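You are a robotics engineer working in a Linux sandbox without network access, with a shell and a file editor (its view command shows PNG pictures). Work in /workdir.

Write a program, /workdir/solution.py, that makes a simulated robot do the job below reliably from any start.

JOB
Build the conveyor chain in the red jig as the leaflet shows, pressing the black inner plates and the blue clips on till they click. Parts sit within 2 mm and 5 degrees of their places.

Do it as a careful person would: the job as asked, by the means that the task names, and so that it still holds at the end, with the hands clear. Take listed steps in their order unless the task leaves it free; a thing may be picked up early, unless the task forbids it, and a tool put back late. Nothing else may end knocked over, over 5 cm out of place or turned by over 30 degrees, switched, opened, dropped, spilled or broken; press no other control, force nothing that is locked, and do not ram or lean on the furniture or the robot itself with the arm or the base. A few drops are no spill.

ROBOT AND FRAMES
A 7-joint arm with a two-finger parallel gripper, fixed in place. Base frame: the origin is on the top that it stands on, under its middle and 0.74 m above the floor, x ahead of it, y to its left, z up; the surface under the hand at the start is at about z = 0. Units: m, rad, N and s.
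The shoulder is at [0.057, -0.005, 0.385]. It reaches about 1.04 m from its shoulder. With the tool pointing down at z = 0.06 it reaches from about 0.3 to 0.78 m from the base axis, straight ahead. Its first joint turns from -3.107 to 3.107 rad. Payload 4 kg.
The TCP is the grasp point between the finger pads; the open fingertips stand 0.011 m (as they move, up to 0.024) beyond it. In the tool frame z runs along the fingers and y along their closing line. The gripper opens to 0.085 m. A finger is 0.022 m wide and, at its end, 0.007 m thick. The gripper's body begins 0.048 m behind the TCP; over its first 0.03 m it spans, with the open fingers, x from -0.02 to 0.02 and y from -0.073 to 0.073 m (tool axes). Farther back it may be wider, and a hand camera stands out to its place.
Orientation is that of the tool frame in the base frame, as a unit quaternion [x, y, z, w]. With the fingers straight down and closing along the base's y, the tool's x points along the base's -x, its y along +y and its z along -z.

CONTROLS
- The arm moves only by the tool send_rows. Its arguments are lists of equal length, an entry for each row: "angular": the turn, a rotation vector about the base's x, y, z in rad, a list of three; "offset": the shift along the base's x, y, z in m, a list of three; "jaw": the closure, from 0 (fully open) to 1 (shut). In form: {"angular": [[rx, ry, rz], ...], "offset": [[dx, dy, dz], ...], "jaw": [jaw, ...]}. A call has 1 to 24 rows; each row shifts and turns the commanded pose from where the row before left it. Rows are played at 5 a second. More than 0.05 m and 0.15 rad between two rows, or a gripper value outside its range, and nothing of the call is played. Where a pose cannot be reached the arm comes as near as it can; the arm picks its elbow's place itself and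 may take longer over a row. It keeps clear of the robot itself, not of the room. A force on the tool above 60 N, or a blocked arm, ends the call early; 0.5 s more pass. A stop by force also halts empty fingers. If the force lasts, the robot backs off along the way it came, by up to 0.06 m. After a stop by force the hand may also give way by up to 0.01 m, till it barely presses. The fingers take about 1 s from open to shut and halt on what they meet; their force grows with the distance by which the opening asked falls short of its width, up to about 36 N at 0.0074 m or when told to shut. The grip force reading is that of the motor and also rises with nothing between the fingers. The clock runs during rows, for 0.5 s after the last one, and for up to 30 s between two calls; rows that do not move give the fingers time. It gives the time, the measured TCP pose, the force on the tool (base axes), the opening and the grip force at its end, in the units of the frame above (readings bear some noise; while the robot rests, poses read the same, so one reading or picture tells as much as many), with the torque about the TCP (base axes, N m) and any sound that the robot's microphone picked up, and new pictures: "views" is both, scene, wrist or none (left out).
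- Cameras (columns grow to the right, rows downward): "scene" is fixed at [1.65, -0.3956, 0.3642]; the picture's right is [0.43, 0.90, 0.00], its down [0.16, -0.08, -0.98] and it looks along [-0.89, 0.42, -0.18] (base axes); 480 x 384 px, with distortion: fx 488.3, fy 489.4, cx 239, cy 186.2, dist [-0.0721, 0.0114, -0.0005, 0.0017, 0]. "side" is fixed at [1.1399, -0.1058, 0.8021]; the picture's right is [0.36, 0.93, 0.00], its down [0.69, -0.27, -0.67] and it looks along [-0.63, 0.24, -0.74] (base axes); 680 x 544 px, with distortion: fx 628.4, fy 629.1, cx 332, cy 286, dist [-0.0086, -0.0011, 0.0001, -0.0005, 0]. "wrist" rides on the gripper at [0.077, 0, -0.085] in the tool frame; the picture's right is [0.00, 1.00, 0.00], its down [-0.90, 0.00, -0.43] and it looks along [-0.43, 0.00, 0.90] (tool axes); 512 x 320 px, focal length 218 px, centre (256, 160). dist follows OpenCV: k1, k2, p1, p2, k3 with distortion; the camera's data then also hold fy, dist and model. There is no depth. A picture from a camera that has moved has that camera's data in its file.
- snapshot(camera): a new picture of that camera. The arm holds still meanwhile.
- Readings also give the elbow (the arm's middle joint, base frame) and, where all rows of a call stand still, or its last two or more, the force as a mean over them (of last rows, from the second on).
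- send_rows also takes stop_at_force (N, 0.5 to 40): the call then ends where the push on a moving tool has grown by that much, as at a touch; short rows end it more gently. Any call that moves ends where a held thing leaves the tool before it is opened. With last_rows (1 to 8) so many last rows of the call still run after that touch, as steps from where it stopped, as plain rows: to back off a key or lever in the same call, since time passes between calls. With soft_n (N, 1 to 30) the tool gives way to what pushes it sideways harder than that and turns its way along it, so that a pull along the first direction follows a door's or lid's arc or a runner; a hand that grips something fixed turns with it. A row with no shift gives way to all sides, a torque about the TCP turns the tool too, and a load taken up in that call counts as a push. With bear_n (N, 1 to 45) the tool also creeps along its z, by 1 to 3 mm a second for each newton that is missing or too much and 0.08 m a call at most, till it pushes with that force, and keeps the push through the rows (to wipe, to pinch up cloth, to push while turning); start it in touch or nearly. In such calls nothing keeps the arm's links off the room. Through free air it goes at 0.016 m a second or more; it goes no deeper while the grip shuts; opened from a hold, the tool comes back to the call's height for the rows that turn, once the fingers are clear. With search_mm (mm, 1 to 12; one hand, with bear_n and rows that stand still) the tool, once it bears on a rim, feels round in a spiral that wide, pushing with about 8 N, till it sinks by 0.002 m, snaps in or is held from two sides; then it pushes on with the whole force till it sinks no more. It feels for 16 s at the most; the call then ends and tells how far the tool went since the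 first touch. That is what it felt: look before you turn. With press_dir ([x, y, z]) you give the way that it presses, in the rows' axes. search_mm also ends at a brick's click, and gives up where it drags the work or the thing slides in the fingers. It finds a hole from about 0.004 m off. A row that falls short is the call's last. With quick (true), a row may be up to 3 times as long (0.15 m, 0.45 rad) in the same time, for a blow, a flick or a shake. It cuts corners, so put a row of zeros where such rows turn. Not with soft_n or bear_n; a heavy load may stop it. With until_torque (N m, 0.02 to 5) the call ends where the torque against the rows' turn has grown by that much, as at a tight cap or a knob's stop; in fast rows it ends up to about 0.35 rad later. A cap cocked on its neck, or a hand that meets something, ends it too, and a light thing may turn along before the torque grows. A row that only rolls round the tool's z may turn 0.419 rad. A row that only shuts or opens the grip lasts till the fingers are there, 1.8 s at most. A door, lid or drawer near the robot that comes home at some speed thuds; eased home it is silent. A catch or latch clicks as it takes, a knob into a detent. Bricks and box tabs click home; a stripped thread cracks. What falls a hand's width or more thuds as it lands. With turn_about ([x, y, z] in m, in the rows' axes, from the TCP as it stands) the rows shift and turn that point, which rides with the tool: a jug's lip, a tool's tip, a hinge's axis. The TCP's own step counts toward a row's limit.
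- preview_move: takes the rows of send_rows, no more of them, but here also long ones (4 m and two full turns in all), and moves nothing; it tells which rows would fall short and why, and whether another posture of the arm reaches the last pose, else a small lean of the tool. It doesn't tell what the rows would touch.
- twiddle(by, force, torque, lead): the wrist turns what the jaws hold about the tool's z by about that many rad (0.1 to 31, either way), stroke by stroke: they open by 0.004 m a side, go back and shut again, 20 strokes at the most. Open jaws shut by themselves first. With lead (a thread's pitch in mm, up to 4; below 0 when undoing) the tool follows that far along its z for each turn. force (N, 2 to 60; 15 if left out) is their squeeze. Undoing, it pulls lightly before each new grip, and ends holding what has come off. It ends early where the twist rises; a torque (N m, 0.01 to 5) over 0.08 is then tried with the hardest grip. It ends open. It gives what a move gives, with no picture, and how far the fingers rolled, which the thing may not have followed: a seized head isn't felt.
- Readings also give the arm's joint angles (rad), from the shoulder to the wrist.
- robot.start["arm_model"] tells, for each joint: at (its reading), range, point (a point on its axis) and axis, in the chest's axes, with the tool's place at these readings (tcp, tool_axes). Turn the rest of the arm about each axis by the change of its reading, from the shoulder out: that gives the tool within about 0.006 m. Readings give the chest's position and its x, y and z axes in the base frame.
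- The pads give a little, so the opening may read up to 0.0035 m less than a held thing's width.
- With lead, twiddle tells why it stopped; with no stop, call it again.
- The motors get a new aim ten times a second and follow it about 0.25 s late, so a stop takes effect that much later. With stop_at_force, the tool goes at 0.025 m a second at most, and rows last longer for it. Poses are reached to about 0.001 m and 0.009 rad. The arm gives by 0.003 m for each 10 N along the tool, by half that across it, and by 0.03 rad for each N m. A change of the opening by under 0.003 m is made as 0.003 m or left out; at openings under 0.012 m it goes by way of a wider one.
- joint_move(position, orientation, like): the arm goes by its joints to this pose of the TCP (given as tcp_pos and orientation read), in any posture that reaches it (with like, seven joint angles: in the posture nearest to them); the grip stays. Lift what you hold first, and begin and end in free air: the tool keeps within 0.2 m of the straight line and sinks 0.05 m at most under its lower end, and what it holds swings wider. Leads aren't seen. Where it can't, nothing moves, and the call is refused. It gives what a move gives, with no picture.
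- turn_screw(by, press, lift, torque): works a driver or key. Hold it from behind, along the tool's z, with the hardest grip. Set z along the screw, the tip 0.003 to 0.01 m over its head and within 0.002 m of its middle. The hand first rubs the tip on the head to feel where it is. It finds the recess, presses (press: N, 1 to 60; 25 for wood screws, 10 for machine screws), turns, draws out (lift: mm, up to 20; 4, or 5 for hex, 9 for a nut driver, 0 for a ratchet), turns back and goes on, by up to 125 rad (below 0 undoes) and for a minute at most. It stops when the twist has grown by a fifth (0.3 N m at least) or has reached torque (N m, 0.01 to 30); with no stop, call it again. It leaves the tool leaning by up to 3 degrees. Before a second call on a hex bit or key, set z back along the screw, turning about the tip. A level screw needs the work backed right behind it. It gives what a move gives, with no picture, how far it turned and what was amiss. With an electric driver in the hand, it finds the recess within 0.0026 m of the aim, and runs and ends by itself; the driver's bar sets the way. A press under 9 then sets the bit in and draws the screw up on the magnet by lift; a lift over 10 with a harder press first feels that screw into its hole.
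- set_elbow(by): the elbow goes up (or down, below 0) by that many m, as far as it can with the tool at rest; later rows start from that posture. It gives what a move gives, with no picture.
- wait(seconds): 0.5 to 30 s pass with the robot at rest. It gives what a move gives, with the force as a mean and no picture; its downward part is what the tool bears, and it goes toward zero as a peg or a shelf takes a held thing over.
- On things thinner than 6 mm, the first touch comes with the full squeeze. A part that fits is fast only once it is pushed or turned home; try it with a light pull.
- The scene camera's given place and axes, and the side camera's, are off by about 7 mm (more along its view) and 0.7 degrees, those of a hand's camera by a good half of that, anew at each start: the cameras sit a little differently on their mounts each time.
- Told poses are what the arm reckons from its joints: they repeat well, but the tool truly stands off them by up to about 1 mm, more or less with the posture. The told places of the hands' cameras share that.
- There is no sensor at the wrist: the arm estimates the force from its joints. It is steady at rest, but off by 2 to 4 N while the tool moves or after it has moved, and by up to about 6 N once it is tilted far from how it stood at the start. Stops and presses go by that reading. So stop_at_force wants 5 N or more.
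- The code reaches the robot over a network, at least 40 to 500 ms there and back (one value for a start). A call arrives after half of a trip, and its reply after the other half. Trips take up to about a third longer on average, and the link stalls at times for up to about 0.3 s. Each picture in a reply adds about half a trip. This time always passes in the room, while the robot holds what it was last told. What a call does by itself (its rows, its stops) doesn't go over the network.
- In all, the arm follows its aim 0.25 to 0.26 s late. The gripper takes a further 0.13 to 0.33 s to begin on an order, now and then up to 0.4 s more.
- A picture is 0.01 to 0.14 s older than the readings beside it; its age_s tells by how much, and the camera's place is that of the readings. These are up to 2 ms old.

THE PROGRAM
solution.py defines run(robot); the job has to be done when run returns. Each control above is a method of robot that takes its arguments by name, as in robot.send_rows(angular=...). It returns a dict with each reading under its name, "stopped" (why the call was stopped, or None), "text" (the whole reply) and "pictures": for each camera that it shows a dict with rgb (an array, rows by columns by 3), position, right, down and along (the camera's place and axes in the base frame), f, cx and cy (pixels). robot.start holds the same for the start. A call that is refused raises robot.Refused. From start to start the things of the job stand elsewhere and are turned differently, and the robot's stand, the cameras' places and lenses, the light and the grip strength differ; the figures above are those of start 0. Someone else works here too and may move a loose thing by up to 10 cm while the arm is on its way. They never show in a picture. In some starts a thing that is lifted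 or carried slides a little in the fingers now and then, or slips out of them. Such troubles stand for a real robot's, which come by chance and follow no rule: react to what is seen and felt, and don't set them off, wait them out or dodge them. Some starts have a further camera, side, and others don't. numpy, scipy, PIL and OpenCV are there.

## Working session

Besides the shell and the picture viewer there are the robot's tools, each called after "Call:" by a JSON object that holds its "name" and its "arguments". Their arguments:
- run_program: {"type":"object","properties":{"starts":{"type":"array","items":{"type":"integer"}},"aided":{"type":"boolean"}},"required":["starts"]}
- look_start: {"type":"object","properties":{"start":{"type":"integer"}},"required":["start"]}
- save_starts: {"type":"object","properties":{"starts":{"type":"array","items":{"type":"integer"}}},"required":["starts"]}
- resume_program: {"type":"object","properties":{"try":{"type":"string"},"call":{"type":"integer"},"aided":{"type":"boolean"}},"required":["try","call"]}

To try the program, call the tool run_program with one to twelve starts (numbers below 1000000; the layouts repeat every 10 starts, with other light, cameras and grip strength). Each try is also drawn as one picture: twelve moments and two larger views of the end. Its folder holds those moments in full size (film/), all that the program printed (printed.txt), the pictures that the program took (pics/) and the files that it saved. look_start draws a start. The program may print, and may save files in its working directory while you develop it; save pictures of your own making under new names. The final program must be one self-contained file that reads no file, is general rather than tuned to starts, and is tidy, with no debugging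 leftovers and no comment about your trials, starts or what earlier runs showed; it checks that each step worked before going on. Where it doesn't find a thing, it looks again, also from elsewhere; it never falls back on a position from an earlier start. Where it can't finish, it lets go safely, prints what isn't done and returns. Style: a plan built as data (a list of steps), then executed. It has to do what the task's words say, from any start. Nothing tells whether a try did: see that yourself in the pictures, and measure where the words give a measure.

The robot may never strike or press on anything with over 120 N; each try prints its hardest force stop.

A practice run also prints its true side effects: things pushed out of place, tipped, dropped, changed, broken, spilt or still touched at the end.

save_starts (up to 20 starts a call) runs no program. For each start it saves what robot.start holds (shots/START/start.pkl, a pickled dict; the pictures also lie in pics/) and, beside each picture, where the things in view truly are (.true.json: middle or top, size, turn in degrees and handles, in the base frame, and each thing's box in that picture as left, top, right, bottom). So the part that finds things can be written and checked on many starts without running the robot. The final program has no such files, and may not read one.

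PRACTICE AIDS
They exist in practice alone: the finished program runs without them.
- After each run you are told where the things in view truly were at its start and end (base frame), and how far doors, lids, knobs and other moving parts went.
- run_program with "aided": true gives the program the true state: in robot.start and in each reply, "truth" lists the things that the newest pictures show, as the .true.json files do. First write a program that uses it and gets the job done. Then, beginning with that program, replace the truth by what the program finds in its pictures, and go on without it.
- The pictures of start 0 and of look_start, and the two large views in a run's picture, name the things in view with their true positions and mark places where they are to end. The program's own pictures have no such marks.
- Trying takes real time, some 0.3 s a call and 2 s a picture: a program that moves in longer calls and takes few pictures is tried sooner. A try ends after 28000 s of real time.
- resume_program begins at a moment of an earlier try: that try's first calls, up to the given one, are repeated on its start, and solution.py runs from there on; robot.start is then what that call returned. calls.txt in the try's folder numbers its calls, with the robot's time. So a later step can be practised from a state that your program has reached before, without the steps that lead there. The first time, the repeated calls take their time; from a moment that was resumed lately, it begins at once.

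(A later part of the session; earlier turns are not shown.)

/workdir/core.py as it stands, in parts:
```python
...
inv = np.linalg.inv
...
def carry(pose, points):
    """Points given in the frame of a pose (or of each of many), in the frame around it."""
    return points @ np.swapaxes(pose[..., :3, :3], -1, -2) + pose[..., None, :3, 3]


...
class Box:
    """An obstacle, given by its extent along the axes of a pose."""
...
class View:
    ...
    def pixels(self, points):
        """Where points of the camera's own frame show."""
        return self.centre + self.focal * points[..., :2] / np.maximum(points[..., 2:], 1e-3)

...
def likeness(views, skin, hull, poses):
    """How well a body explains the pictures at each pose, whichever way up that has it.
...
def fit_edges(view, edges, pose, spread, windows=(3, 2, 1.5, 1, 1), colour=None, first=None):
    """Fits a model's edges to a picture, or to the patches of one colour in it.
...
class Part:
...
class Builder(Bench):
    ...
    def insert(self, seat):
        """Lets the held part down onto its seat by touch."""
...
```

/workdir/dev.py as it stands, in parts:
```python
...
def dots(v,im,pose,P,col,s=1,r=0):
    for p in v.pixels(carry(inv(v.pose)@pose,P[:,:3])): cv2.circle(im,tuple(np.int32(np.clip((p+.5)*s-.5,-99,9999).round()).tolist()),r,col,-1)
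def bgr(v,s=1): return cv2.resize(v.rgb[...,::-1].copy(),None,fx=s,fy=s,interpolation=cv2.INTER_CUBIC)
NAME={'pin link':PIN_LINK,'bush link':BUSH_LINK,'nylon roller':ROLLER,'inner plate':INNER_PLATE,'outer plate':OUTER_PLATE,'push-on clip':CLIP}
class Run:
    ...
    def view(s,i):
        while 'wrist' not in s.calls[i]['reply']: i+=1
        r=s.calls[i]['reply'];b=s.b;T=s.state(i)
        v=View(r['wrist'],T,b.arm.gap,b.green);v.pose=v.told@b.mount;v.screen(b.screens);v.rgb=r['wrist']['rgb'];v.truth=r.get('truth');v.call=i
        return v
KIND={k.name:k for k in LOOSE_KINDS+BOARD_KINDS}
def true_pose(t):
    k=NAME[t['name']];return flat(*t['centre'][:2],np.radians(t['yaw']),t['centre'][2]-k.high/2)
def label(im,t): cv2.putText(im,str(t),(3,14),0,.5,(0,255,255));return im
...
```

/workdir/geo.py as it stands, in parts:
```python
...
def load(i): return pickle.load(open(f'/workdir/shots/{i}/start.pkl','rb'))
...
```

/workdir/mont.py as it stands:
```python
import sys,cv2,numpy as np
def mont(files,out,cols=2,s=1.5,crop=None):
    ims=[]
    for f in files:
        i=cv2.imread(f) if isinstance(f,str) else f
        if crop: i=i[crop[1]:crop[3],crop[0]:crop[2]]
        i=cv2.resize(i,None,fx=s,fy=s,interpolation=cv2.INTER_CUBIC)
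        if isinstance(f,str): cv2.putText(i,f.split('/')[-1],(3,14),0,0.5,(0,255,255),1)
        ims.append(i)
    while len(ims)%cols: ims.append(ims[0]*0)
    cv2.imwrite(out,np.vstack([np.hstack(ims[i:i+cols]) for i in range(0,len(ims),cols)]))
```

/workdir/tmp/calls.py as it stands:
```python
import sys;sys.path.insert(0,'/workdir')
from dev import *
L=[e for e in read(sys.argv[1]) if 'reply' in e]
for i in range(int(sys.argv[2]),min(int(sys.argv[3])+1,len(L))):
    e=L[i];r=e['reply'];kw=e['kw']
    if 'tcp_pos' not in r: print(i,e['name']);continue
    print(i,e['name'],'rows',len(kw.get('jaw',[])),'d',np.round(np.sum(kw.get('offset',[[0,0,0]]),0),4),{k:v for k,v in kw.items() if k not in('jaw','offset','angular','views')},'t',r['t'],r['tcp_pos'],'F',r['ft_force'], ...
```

Call:
{"name": "run_program", "arguments": {"starts": [8,5], "aided": true}}

```text
start 8: the program ran to its end; ended at 570 s after 246 calls; force stops 0; side effects: none; picture: runs/011_start8/film.png
truly, at the start (base frame, m): pin link middle [0.763, 0.265, 0.02], turned 55.0 degrees; outer plate middle [-0.004, 0.234, 0.02], turned -2.0 degrees; pin link middle [0.649, 0.213, 0.02], turned 89.0 degrees; outer plate middle [-0.001, 0.344, 0.02], turned -2.0 degrees; bush link middle [0.4, 0.159, 0.012], turned -32.0 degrees; bush link middle [0.657, 0.357, 0.012], turned -98.0 degrees; bush link middle [0.447, 0.353, 0.012], turned 160.0 degrees; nylon roller middle [0.204, 0.438, 0.008], turned 52.0 degrees; nylon roller middle [0.234, 0.331, 0.008], turned -52.0 degrees; nylon roller middle [0.287, 0.092, 0.008], turned -83.0 degrees; nylon roller middle [0.13, 0.064, 0.008], turned -101.0 degrees; nylon roller middle [0.565, 0.315, 0.008], turned -62.0 degrees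; nylon roller middle [0.471, 0.023, 0.008], turned -165.0 degrees; push-on clip middle [-0.003, 0.289, 0.019], turned -2.0 degrees; push-on clip middle [0.001, 0.399, 0.019], turned -2.0 degrees; inner plate middle [0.101, 0.23, 0.02], turned -2.0 degrees
truly, at the end (base frame, m): pin link middle [0.401, 0.235, 0.034], turned -7.0 degrees; outer plate middle [-0.004, 0.234, 0.02], turned -2.0 degrees; pin link middle [0.298, 0.232, 0.024], turned -118.0 degrees; outer plate middle [-0.001, 0.344, 0.02], turned -2.0 degrees; bush link middle [0.25, 0.236, 0.028], turned 1.0 degrees; bush link middle [0.657, 0.357, 0.012], turned -98.0 degrees; bush link middle [0.354, 0.227, 0.03], turned -153.0 degrees; nylon roller middle [0.204, 0.438, 0.008], turned 52.0 degrees; nylon roller middle [0.234, 0.331, 0.008], turned -52.0 degrees; nylon roller middle [0.287, 0.092, 0.008], turned -83.0 degrees; nylon roller middle [0.13, 0.064, 0.008], turned -101.0 degrees; nylon roller middle [0.565, 0.315, 0.008], turned -62.0 degrees; nylon roller middle [0.471, 0.023, 0.008], turned -165.0 degrees; push-on clip middle [-0.003, 0.289, 0.019], turned -2.0 degrees; push-on clip middle [0.001, 0.399, 0.019], turned -2.0 degrees; inner plate middle [0.101, 0.23, 0.02], turned -2.0 degrees
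fit the pin link at -50 mm, attempt 1: DROP injected
fit the pin link at -50 mm, attempt 2: DROP injected
fit the pin link at -50 mm, attempt 3: DROP injected
fit the bush link at +0 mm, attempt 1: the bush link does not go down onto its seat
fit the bush link at +0 mm, attempt 2: the bush link does not go down onto its seat
fit the bush link at +0 mm, attempt 3: the bush link does not go down onto its seat
fit the bush link at +0 mm, attempt 4: DROP injected
fit the bush link at +0 mm, attempt 5: the bush link does not go down onto its seat
fit the bush link at +0 mm, attempt 6: the bush link does not go down onto its seat
fit the bush link at +0 mm, attempt 7: the bush link has slipped out of the fingers
fit the bush link at +0 mm, attempt 8: the fingers met something over the bush link
Not done: fit the bush link at +0 mm; fit the bush link at +100 mm; fit the roller at -125 mm; fit the roller at -75 mm; fit the roller at -25 mm; fit the rolle
real time 499 s, calls 305

start 5: the program ran to its end; ended at 436 s after 189 calls; force stops 0; side effects: none; picture: runs/011_start5/film.png
truly, at the start (base frame, m): pin link middle [0.709, -0.293, 0.02], turned -67.0 degrees; outer plate middle [0.263, 0.111, 0.02], turned -45.0 degrees; pin link middle [0.645, -0.503, 0.02], turned -112.0 degrees; outer plate middle [0.34, 0.189, 0.02], turned -45.0 degrees; bush link middle [0.803, -0.193, 0.012], turned -75.0 degrees; bush link middle [0.393, -0.23, 0.012], turned -116.0 degrees; bush link middle [0.62, -0.342, 0.012], turned -90.0 degrees; nylon roller middle [0.455, 0.307, 0.008], turned -85.0 degrees; nylon roller middle [0.625, -0.158, 0.008], turned -62.0 degrees; nylon roller middle [0.447, 0.031, 0.008], turned -104.0 degrees; nylon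 roller middle [0.332, -0.196, 0.008], turned 44.0 degrees; nylon roller middle [0.505, -0.017, 0.008], turned -82.0 degrees; nylon roller middle [0.522, -0.093, 0.008], turned -111.0 degrees; push-on clip middle [0.301, 0.15, 0.019], turned -45.0 degrees; push-on clip middle [0.379, 0.228, 0.019], turned -45.0 degrees; inner plate middle [0.338, 0.036, 0.02], turned -45.0 degrees
truly, at the end (base frame, m): pin link middle [0.52, -0.187, 0.032], turned -45.0 degrees; outer plate middle [0.251, 0.122, 0.02], turned -46.0 degrees; pin link middle [0.449, -0.116, 0.032], turned -45.0 degrees; outer plate middle [0.33, 0.199, 0.02], turned -46.0 degrees; bush link middle [0.803, -0.193, 0.012], turned -75.0 degrees; bush link middle [0.466, -0.051, 0.012], turned -64.0 degrees; bush link middle [0.62, -0.342, 0.012], turned -90.0 degrees; nylon roller middle [0.455, 0.307, 0.008], turned -85.0 degrees; nylon roller middle [0.625, -0.158, 0.008], turned -62.0 degrees; nylon roller middle [0.447, 0.031, 0.008], turned -104.0 degrees; nylon roller middle [0.332, -0.196, 0.008], turned 44.0 degrees; nylon roller middle [0.505, -0.017, 0.008], turned -82.0 degrees; nylon roller middle [0.522, -0.093, 0.008], turned -111.0 degrees; push-on clip middle [0.29, 0.16, 0.019], turned -46.0 degrees; push-on clip middle [0.369, 0.237, 0.019], turned -46.0 degrees; inner plate middle [0.324, 0.046, 0.02], turned -46.0 degrees
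fit the bush link at -100 mm, attempt 1: DROP injected
fit the bush link at -100 mm, attempt 2: the fingers did not close on the bush link
fit the bush link at -100 mm, attempt 3: the fingers did not close on the bush link
fit the bush link at -100 mm, attempt 4: the fingers did not close on the bush link
fit the bush link at -100 mm, attempt 5: the fingers did not close on the bush link
fit the bush link at -100 mm, attempt 6: the fingers did not close on the bush link
fit the bush link at -100 mm, attempt 7: the fingers did not close on the bush link
fit the bush link at -100 mm, attempt 8: the fingers did not close on the bush link
Not done: fit the bush link at -100 mm; fit the bush link at +0 mm; fit the bush link at +100 mm; fit the roller at -125 mm; fit the roller at -75 mm; fit the r
real time 328 s, calls 234
```

```bash
cd /workdir && sed 's/ideal=.*//' runs/011_start8/trace.txt | cut -c1-190; sed 's/q=.*//' runs/011_start5/trace.txt | cut -c1-190 | grep -v placed | head -50
```

```text
  0     0 survey the bench
 28    51  survey pin 2 bush3 roll6 inne3 oute2 clip2
 28    51 fit the pin link at -50 mm
 32    58  grasp at [0.648, 0.213, -0.001] cost 0.2 grip 0 pitch -0.1 direct 1 q=[0.3, 1.2, 0.0, 0.9, -0.1, 1.1, -0.3] 
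 38    71    inhand kind=pin link d=[0.0, -0.5, -0.5, -9.3, -1.3, 0.6]
 41    77  ## fit the pin link at -50 mm, attempt 1: DROP injected
 49    90    fallen kind=pin link place=[-50.6, 0.5, -0.0] score=0.83 at=[-31.0, -11.7, 16.3] tilt=0.00
 49    90    placed d=[0.4, -0.1, 0.5, 0.0, 0.0, -0.0] share=0.37 colour=(0.46,1.00) ok=False
 49    90    placed d=[-0.3, 0.1, 0.2, 0.0, 0.0, -5.4] share=0.42 colour=(0.45,1.00) ok=True
 49    90    placed d=[-0.4, -0.0, 0.1, 0.0, 0.0, -4.3] share=0.42 colour=(0.45,1.00) ok=True
 49    90    placed d=[-0.3, -0.2, 0.2, 0.0, -0.0, 2.6] share=0.35 colour=(0.46,1.00) ok=False
 54   101  grasp at [0.32, 0.223, 0.016] cost 0.2 grip 0 pitch -0.1 direct 1 q=[0.8, 0.7, 0.0, 2.1, 0.1, 0.4, 0.5] 
 60   114  ## fit the pin link at -50 mm, attempt 2: DROP injected
 69   129    fallen kind=pin link place=[-30.7, -12.0, -0.0] score=0.69 at=[-35.5, -2.6, 27.7] tilt=101.19
 69   129    placed d=[0.0, -0.2, 0.4, -0.0, 0.0, 13.0] share=0.36 colour=(0.32,1.00) ok=False
 69   129    placed d=[0.1, 1.2, 0.8, -0.0, 0.0, 1.6] share=0.44 colour=(0.38,1.00) ok=True
 69   129    placed d=[0.1, 0.9, 0.8, -0.0, 0.0, 6.3] share=0.45 colour=(0.41,1.00) ok=True
 69   129    placed d=[0.3, -0.4, 1.1, -0.0, -0.0, 2.0] share=0.38 colour=(0.10,1.00) ok=False
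 70   135  grasp at [0.315, 0.232, 0.028] cost 35.6 grip 0 pitch 0.9 direct 0 q=[0.9, 1.3, -0.1, 0.9, 0.3, 1.8, 0.0] 
 76   149  ## fit the pin link at -50 mm, attempt 3: DROP injected
 84   162    fallen kind=pin link place=[-34.9, -2.4, -0.0] score=0.88 at=[-30.7, -15.8, 30.8] tilt=109.69
 84   162    placed d=[0.0, -0.4, 0.4, -0.0, -0.0, -10.5] share=0.41 colour=(0.29,1.00) ok=True
 84   162    placed d=[-0.1, 0.5, 0.4, -0.0, -0.0, 7.9] share=0.45 colour=(0.26,1.00) ok=True
 84   162    placed d=[-0.3, 0.6, 0.2, -0.0, -0.0, 3.3] share=0.44 colour=(0.27,1.00) ok=True
 84   162    placed d=[-1.1, 0.1, -0.3, -0.0, 0.0, 11.3] share=0.35 colour=(0.05,1.00) ok=False
 84   162 fit the pin link at +50 mm
 91   178  grasp at [0.763, 0.266, -0.001] cost 0.6 grip 0 pitch 0.2 direct 1 q=[0.6, 1.4, 0.6, 0.5, -0.4, 1.2, -1.0] 
101   196    inhand kind=pin link d=[0.4, 0.8, -0.1, -9.2, -0.8, -2.2]
103   203    touch miss=[0.2, 0.7, -0.6, -2.3, -0.7, 2.5]
106   207    placed d=[0.0, -0.2, 0.3, -0.0, -0.0, -8.9] share=0.75 colour=(0.91,1.00) ok=True
106   207 fit the bush link at -100 mm
109   214  grasp at [0.401, 0.158, -0.0] cost 1.4 grip 0 pitch -0.2 direct 1 q=[0.2, 0.9, -0.6, 1.9, 0.8, 0.8, -0.2] 
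115   226    inhand kind=bush link d=[-0.6, 0.2, 0.5, -15.1, 0.8, 2.0]
117   232    touch miss=[-0.2, 1.0, 0.9, 0.8, 4.2, 0.6]
120   236    placed d=[-0.1, 0.1, 0.0, 0.0, 0.0, 22.5] share=0.76 colour=(0.85,1.00) ok=True
120   236 fit the bush link at +0 mm
122   240  grasp at [0.447, 0.353, 0.0] cost 0.1 grip 0 pitch -0.0 direct 1 q=[0.4, 1.0, -0.6, 1.6, 0.8, 0.8, -0.1] 
132   260    inhand kind=bush link d=[0.2, 0.5, -0.6, -11.9, 4.0, 2.3]
134   265    touch miss=[-0.2, -0.0, 25.3, -3.3, 3.5, -0.1]
135   266    touch2 miss=[-0.3, 1.0, 24.2, 3.7, 2.1, -0.1]
136   284    search miss=[-2.5, 2.4, 22.9, -1.9, 4.9, 5.6] text=chest axes: [[1.0, 0.0, 0.0001], [0.0, 1.0, 0.0], [-0.0001, 0.0, 1.0]]
136   284  ## fit the bush link at +0 mm, attempt 1: the bush link does not go down onto its seat
139   287    inhand kind=bush link d=[0.2, 2.1, -0.1, -7.2, -4.6, 4.7]
141   292    touch miss=[-0.1, 0.6, 22.8, 3.6, 4.6, -0.4]
142   293    touch2 miss=[-0.2, 0.7, 22.8, 2.2, 6.1, -3.2]
143   310    search miss=[-1.7, 1.6, 22.8, -4.9, 1.8, 1.0] text=chest axes: [[1.0, 0.0, 0.0001], [0.0, 1.0, 0.0], [-0.0001, 0.0, 1.0]]
143   310  ## fit the bush link at +0 mm, attempt 2: the bush link does not go down onto its seat
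149   328  put aside
174   368    fallen kind=bush link place=[0.0, 85.0, 12.0] score=0.72 at=[1.3, 87.9, 1.9] tilt=0.00
174   368    placed d=[0.7, 0.9, -1.3, -0.0, 0.0, -4.1] share=0.38 colour=(0.02,1.00) ok=False
174   368    placed d=[0.3, 0.2, -0.1, 0.0, 0.0, 3.1] share=0.28 colour=(0.03,1.00) ok=False
174   368    placed d=[0.8, -0.2, 0.0, 0.0, 0.0, -12.0] share=0.30 colour=(0.03,0.87) ok=False
174   368    placed d=[-0.8, 0.8, -1.1, -0.0, -0.0, -5.1] share=0.30 colour=(0.19,1.00) ok=False
176   374  grasp at [0.351, 0.322, 0.0] cost 0.2 grip 0 pitch -0.1 direct 1 q=[1.0, 0.8, 0.2, 1.8, -0.2, 0.6, 0.9] 
183   391    inhand kind=bush link d=[-0.3, -0.4, 0.1, 11.8, 1.6, 1.3]
185   395    touch miss=[0.6, -0.2, 26.2, 0.5, -4.5, 0.0]
186   396    touch2 miss=[0.3, -0.3, 25.4, 3.3, -1.7, -0.1]
187   414    search miss=[0.7, -2.3, 24.5, 3.3, -5.6, 31.2] text=chest axes: [[1.0, 0.0, 0.0001], [0.0, 1.0, 0.0001], [-0.0001, -0.0001, 1.0]]
187   414  ## fit the bush link at +0 mm, attempt 3: the bush link does not go down onto its seat
194   426  ## fit the bush link at +0 mm, attempt 4: DROP injected
202   443    fallen kind=bush link place=[39.9, 64.8, -0.0] score=0.65 at=[28.4, 50.5, 3.3] tilt=0.00
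202   443    placed d=[-0.6, 1.9, -0.7, -0.0, 0.0, 1.6] share=0.32 colour=(0.03,1.00) ok=False
202   443    placed d=[-0.0, -0.5, 0.2, -0.0, 0.0, -20.1] share=0.25 colour=(0.04,0.87) ok=False
202   443    placed d=[-0.9, -0.9, 0.7, -0.0, 0.0, -7.1] share=0.21 colour=(0.01,1.00) ok=False
202   443    placed d=[0.6, 1.3, -0.9, -0.0, 0.0, -0.1] share=0.35 colour=(0.19,1.00) ok=False
206   468  grasp at [0.378, 0.285, 0.0] cost 1.9 grip 0 pitch -0.3 direct 1 q=[0.8, 0.9, -0.1, 1.6, 0.4, 0.9, 0.4] 
213   484    inhand kind=bush link d=[0.5, -0.0, 0.0, -11.3, 0.3, -0.1]
215   488    touch miss=[0.1, 0.8, 32.4, 1.6, -1.0, -0.2]
216   490    touch2 miss=[0.3, 0.4, 31.9, 1.9, -6.4, -2.5]
217   507    search miss=[-1.9, 4.9, 24.6, -1.2, -7.0, -52.7] text=chest axes: [[1.0, 0.0, 0.0001], [0.0, 1.0, 0.0001], [-0.0001, -0.0001, 1.0]]
217   507  ## fit the bush link at +0 mm, attempt 5: the bush link does not go down onto its seat
220   511    inhand kind=bush link d=[-0.2, -0.3, 0.6, -5.2, 1.9, 2.6]
222   515    touch miss=[0.5, 0.3, 40.2, -2.0, 0.1, -1.2]
223   516    touch2 miss=[0.4, 0.5, 39.8, -2.0, 0.1, -1.2]
224   525    search miss=[-3.7, 1.5, 28.2, 2.2, -1.7, 1.3] text=stopped in row 2: it sank and bears again, or is held from two sides; the commanded pose is now the measured one
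224   525  ## fit the bush link at +0 mm, attempt 6: the bush link does not go down onto its seat
227   529  !! recover: DROP injected
229   537  ## fit the bush link at +0 mm, attempt 7: the bush link has slipped out of the fingers
237   551    fallen kind=bush link place=[-0.5, -65.9, -0.0] score=0.73 at=[2.6, -11.7, 22.5] tilt=37.39
237   551    placed d=[-0.3, 0.2, 0.5, -0.0, 0.0, -12.3] share=0.21 colour=(0.47,1.00) ok=False
237   551    placed d=[0.2, -0.3, -0.2, -0.0, -0.0, 2.2] share=0.17 colour=(0.71,1.00) ok=False
237   551    placed d=[0.1, 0.2, 0.3, -0.0, -0.0, 2.4] share=0.18 colour=(0.74,1.00) ok=False
237   551    placed d=[-0.1, 0.9, 0.1, -0.0, -0.0, -3.0] share=0.29 colour=(0.76,1.00) ok=False
241   560  grasp at [0.353, 0.223, 0.023] cost 13.9 grip 0 pitch 0.9 direct 0 q=[0.1, 0.8, -0.5, 2.1, 0.3, 0.3, 1.2] 
243   565  ## fit the bush link at +0 mm, attempt 8: the fingers met something over the bush link
245   568  ## Not done: fit the bush link at +0 mm; fit the bush link at +100 mm; fit the roller at -125 mm; fit the roller at -75 mm; fit the roller at -25 mm; fit the roller at +25 mm; fit
  0     0 survey the bench
 33    66  survey pin 2 bush3 roll6 inne3 oute2 clip2
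 33    66 fit the pin link at -50 mm
 37    77  grasp at [0.645, -0.502, -0.0] cost 0.3 grip 0 pitch 0.2 direct 1 
 43    92    inhand kind=pin link d=[-0.3, -0.2, -0.2, -2.8, -0.6, 4.5]
 45    98    touch miss=[-0.3, 0.2, -0.6, 2.2, 7.0, 2.2]
 48   102 fit the pin link at +50 mm
 50   107  grasp at [0.694, -0.377, -0.0] cost 0.2 grip 0 pitch 0.1 direct 1 
 56   121    inhand kind=pin link d=[-0.3, 0.2, -0.3, 0.4, -1.9, 4.0]
 58   128    touch miss=[-0.2, 0.4, -0.8, 0.3, 5.2, -2.1]
 61   132 fit the bush link at -100 mm
 63   137  grasp at [0.394, -0.229, 0.0] cost 0.2 grip 0 pitch -0.0 direct 1 
 69   150    inhand kind=bush link d=[-0.1, -0.0, 0.2, 3.2, 1.9, -0.3]
 72   157  ## fit the bush link at -100 mm, attempt 1: DROP injected
 81   174    fallen kind=bush link place=[-100.1, -0.0, -0.1] score=0.78 at=[-213.5, 62.7, 51.9] tilt=137.56
 93   201    fallen kind=bush link place=[-213.4, 54.6, 43.1] score=0.81 at=[-236.3, 24.5, 22.3] tilt=98.09
 94   209  grasp at [0.335, 0.033, 0.022] cost 36.1 grip 2 pitch 0.9 direct 0 
 97   216  ## fit the bush link at -100 mm, attempt 2: the fingers did not close on the bush link
107   238    fallen kind=bush link place=[-236.2, 36.4, 20.6] score=0.77 at=[-236.4, 24.0, 21.6] tilt=93.14
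108   245  grasp at [0.334, 0.033, 0.022] cost 45.7 grip 2 pitch 0.9 direct 0 
111   253  ## fit the bush link at -100 mm, attempt 3: the fingers did not close on the bush link
124   279    fallen kind=bush link place=[-236.3, 36.0, 21.0] score=0.78 at=[-236.5, 81.3, 14.8] tilt=44.95
125   285  grasp at [0.375, 0.073, 0.015] cost 33.1 grip 0 pitch 0.7 direct 0 
128   293  ## fit the bush link at -100 mm, attempt 4: the fingers did not close on the bush link
129   294  !! recover: stopped in row 3: the held thing left the tool; the commanded pose is now the measured one
137   307    fallen kind=bush link place=[-236.3, 89.8, 23.3] score=0.89 at=[-253.7, 83.6, 19.5] tilt=0.00
139   315  grasp at [0.364, 0.087, 0.02] cost 4.3 grip 0 pitch -0.4 direct 1 
142   323  ## fit the bush link at -100 mm, attempt 5: the fingers did not close on the bush link
152   344    fallen kind=bush link place=[-253.7, 83.6, 31.5] score=0.80 at=[-253.6, 135.1, 13.9] tilt=45.66
153   353  grasp at [0.401, 0.123, 0.014] cost 34.3 grip 2 pitch 0.7 direct 0 
156   360  ## fit the bush link at -100 mm, attempt 6: the fingers did not close on the bush link
165   376    fallen kind=bush link place=[-253.2, 143.7, 22.3] score=0.79 at=[-247.4, 133.4, 14.4] tilt=42.95
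166   384  grasp at [0.404, 0.118, 0.015] cost 34.3 grip 2 pitch 0.9 direct 0 
169   391  ## fit the bush link at -100 mm, attempt 7: the fingers did not close on the bush link
178   409    fallen kind=bush link place=[-247.9, 141.6, 23.2] score=0.88 at=[-256.7, 83.1, 19.3] tilt=0.00
184   423  grasp at [0.362, 0.089, 0.019] cost 12.5 grip 2 pitch -0.3 direct 0 
187   431  ## fit the bush link at -100 mm, attempt 8: the fingers did not close on the bush link
188   433  ## Not done: fit the bush link at -100 mm; fit the bush link at +0 mm; fit the bush link at +100 mm; fit the roller at -125 mm; fit the roller at -75 mm; fit the roller at -25 mm;
```

```bash
cd /workdir && cat > tmp/fall.py <<'E'
"usage: fall.py GLOB : collects the look_round picture sets with truth into tmp/fall.pkl"
import sys;sys.path.insert(0,'/workdir')
from dev import *
import pickle
D=[]
for d in sorted(sum([glob.glob(a) for a in sys.argv[1:]],[])):
    R=Run(d);placed=[]
    for n in R.notes:
        if n['tag']=='fallen':
            I=[p for p in R.pics if p<=n['call']+1][-4:];V=[R.view(i) for i in I]
            truth={}
            for v in V:
                for t in v.truth or []: truth[t['name'],tuple(np.round(t['centre'],2))]=t
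                v.colours={k:np.float16(c) for k,c in v.colours.items()};v.truth=None
            D.append(dict(run=d[5:],calls=I,kind=n['kind'],views=V,place=n['place'],pose=n['pose'],score=n['score'],solids=n['solids'],jig=n['jig'],truth=list(truth.values()),known=n.get('known')))
pickle.dump(D,open('tmp/fall.pkl','wb'));print(len(D))
E
OMP_NUM_THREADS=1 python3 tmp/fall.py 'runs/011*'; OMP_NUM_THREADS=1 python3 - <<'E'
from dev import *
import pickle
D=pickle.load(open('tmp/fall.pkl','rb'));ims=[]
for i in (0,8,9):
    e=D[i];K=KIND[e['kind']]
    print(e['run'],e['calls'],[(t['centre'],t['yaw'],t['tilt']) for t in e['truth'] if NAME[t['name']] is K])
    for v in e['views']:
        im=bgr(v);dots(v,im,e['pose'],K.edges,(255,0,255));ims.append(label(im,i))
mont(ims,'tmp/a.png',4,.75)
E
```

```text
14
011_start5 [75, 77, 79, 81] [([0.803, -0.193, 0.012], -75.0, 0), ([0.466, -0.051, 0.012], -64.0, 0), ([0.62, -0.342, 0.012], -90.0, 0)]
011_start8 [43, 45, 47, 49] [([0.763, 0.265, 0.02], 55.0, 0), ([0.319, 0.223, 0.036], 168.0, 0)]
011_start8 [63, 65, 67, 69] [([0.763, 0.265, 0.02], 55.0, 0), ([0.323, 0.25, 0.023], 158.0, 103)]
```

View /workdir/tmp/a.png

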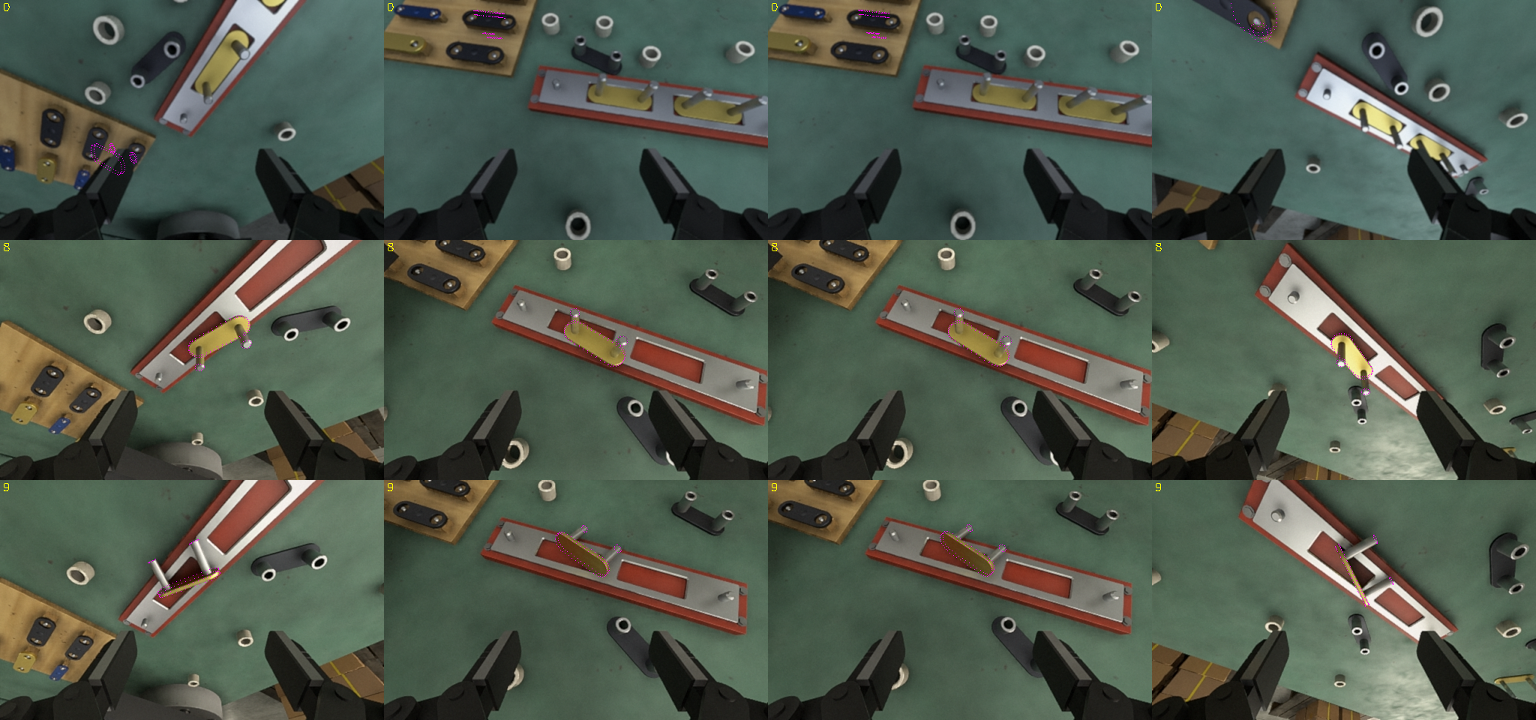

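```bash
cd /workdir && cat >> dev.py <<'E'
def boxes_of(L):
    out=[]
    for h,i in L:
        w=Box((0,1),(0,1),(0,1));w.half,w.into=h,i;out.append(w)
    return out
def load_fall(path='tmp/fall.pkl'):
    import pickle
    D=pickle.load(open(path,'rb'))
    for e in D:
        for v in e['views']: v.colours={k:np.float32(c) for k,c in v.colours.items()}
    return D
E
OMP_NUM_THREADS=1 python3 - <<'E'
from dev import *
D=load_fall()
for i,e in enumerate(D):
    K=KIND[e['kind']];V=e['views'];P=Part(K,e['pose'])
    T=[t for t in e['truth'] if NAME[t['name']] is K];t=min(T,key=lambda t:np.linalg.norm(t['centre']-P.centre)) if T else None
    def sc(p):
        return 'like %.2f'%likeness(V,K.skin,K.edges[::2,:3],p[None])[0]+' share '+str([round(fit_edges(v,K.edges,p,(.002,.002,.002,.06,.06,.06))[1],2) for v in V]).replace('np.float64','')
    print(i,e['run'],K.name,'err %.0f'%(1000*np.linalg.norm(t['centre']-P.centre)) if t else '',sc(e['pose']),'| true',sc(true_pose(t)) if t and t['tilt']<3 else '')
E
OMP_NUM_THREADS=1 python3 tmp/calls.py runs/011_start8 143 176 q | cut -c1-200 | awk '{print $1,$2,$4}' | tr '\n' ';'
```

```text
0 011_start5 bush link err 133 like 0.78 share [0.0, np.float32(0.39), np.float32(0.37), np.float32(0.23)] | true like 0.51 share [np.float32(0.8), np.float32(0.71), np.float32(0.69), np.float32(0.75)]
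1 011_start5 bush link err 154 like 0.81 share [np.float32(0.44), np.float32(0.27), np.float32(0.27), np.float32(0.39)] | true like 0.47 share [np.float32(0.74), np.float32(0.7), np.float32(0.67), np.float32(0.62)]
2 011_start5 bush link err 154 like 0.77 share [np.float32(0.34), np.float32(0.33), np.float32(0.22), np.float32(0.37)] | true like 0.37 share [np.float32(0.73), np.float32(0.53), np.float32(0.79), np.float32(0.63)]
3 011_start5 bush link err 156 like 0.78 share [np.float32(0.36), np.float32(0.58), np.float32(0.21), np.float32(0.45)] | true like 0.37 share [np.float32(0.73), np.float32(0.67), np.float32(0.78), np.float32(0.63)]
4 011_start5 bush link err 173 like 0.86 share [np.float32(0.45), np.float32(0.53), np.float32(0.54), np.float32(0.47)] | true like 0.35 share [np.float32(0.75), 0.0, 0.0, 0.0]
5 011_start5 bush link err 190 like 0.80 share [np.float32(0.37), np.float32(0.37), np.float32(0.34), np.float32(0.34)] | true like 0.39 share [np.float32(0.74), np.float32(0.46), 0.0, np.float32(0.67)]
6 011_start5 bush link err 184 like 0.79 share [np.float32(0.53), np.float32(0.27), np.float32(0.27), np.float32(0.45)] | true like 0.32 share [np.float32(0.66), 0.0, np.float32(0.83), np.float32(0.61)]
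7 011_start5 bush link err 175 like 0.88 share [np.float32(0.52), np.float32(0.53), np.float32(0.49), np.float32(0.46)] | true like 0.36 share [np.float32(0.67), 0.0, np.float32(0.8), np.float32(0.61)]
8 011_start8 pin link err 1 like 0.83 share [np.float32(0.62), np.float32(0.64), np.float32(0.66), np.float32(0.73)] | true like 0.79 share [np.float32(0.65), np.float32(0.65), np.float32(0.62), np.float32(0.75)]
9 011_start8 pin link err 1 like 0.69 share [np.float32(0.69), np.float32(0.63), np.float32(0.63), np.float32(0.69)] | true 
10 011_start8 pin link err 0 like 0.88 share [np.float32(0.62), np.float32(0.74), np.float32(0.72), np.float32(0.75)] | true 
11 011_start8 bush link err 2 like 0.69 share [np.float32(0.85), np.float32(0.91), np.float32(0.85), np.float32(0.83)] | true like 0.58 share [np.float32(0.84), np.float32(0.91), np.float32(0.83), np.float32(0.84)]
12 011_start8 bush link err 3 like 0.62 share [np.float32(0.76), np.float32(0.84), np.float32(0.8), np.float32(0.8)] | true like 0.53 share [np.float32(0.79), np.float32(0.84), np.float32(0.81), np.float32(0.86)]
13 011_start8 bush link err 5 like 0.73 share [np.float32(0.27), np.float32(0.24), np.float32(0.25), np.float32(0.31)] | true 
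143 send_rows 2;144 send_rows 6;145 send_rows 24;146 send_rows 7;147 send_rows 23;148 send_rows 3;149 send_rows 8;150 send_rows 11;151 snapshot ;152 send_rows 7;153 send_rows 7;154 joint_move 0;155 joint_move 0;156 send_rows 6;157 snapshot ;158 joint_move 0;159 joint_move 0;160 send_rows 8;161 joint_move 0;162 send_rows 8;163 joint_move 0;164 send_rows 8;165 send_rows 7;166 joint_move 0;167 joint_move 0;168 joint_move 0;169 joint_move 0;170 send_rows 7;171 send_rows 7;172 snapshot ;173 send_rows 13;174 snapshot ;175 send_rows 11;176 snapshot ;
```

```bash
cd /workdir && OMP_NUM_THREADS=1 python3 - <<'E'
from dev import *
D=load_fall();ims=[]
for i in (0,10,13):
    e=D[i];K=KIND[e['kind']]
    t=min([t for t in e['truth'] if NAME[t['name']] is K],key=lambda t:np.linalg.norm(t['centre']-e['place']))
    print(t)
    for v in [e['views'][k] for k in (0,1,3)]:
        c=np.int32(v.pixels(carry(inv(v.pose),np.array([t['centre']])))[0]);sl=np.s_[max(c[1]-55,0):max(c[1]-55,0)+110,max(c[0]-55,0):max(c[0]-55,0)+110]
        C=v.colours;m=np.dstack([C['grey']-C['black'],C['table'],C[K.skin[0][0]]])
        ims+= [bgr(v)[sl],np.uint8(255*np.clip(m,0,1))[sl]]
mont(ims,'tmp/a.png',6,2.3)
E
```

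```text
{'name': 'bush link', 'centre': [0.466, -0.051, 0.012], 'size': [0.075, 0.025, 0.024], 'yaw': -64.0, 'tilt': 0, 'foot_top_z': [0.0, 0.024]}
{'name': 'pin link', 'centre': [0.302, 0.226, 0.024], 'size': [0.075, 0.025, 0.04], 'yaw': -108.0, 'tilt': 107, 'foot_top_z': [0.003, 0.045]}
{'name': 'bush link', 'centre': [0.354, 0.227, 0.03], 'size': [0.075, 0.025, 0.024], 'yaw': -153.0, 'tilt': 8, 'foot_top_z': [0.015, 0.046]}
```

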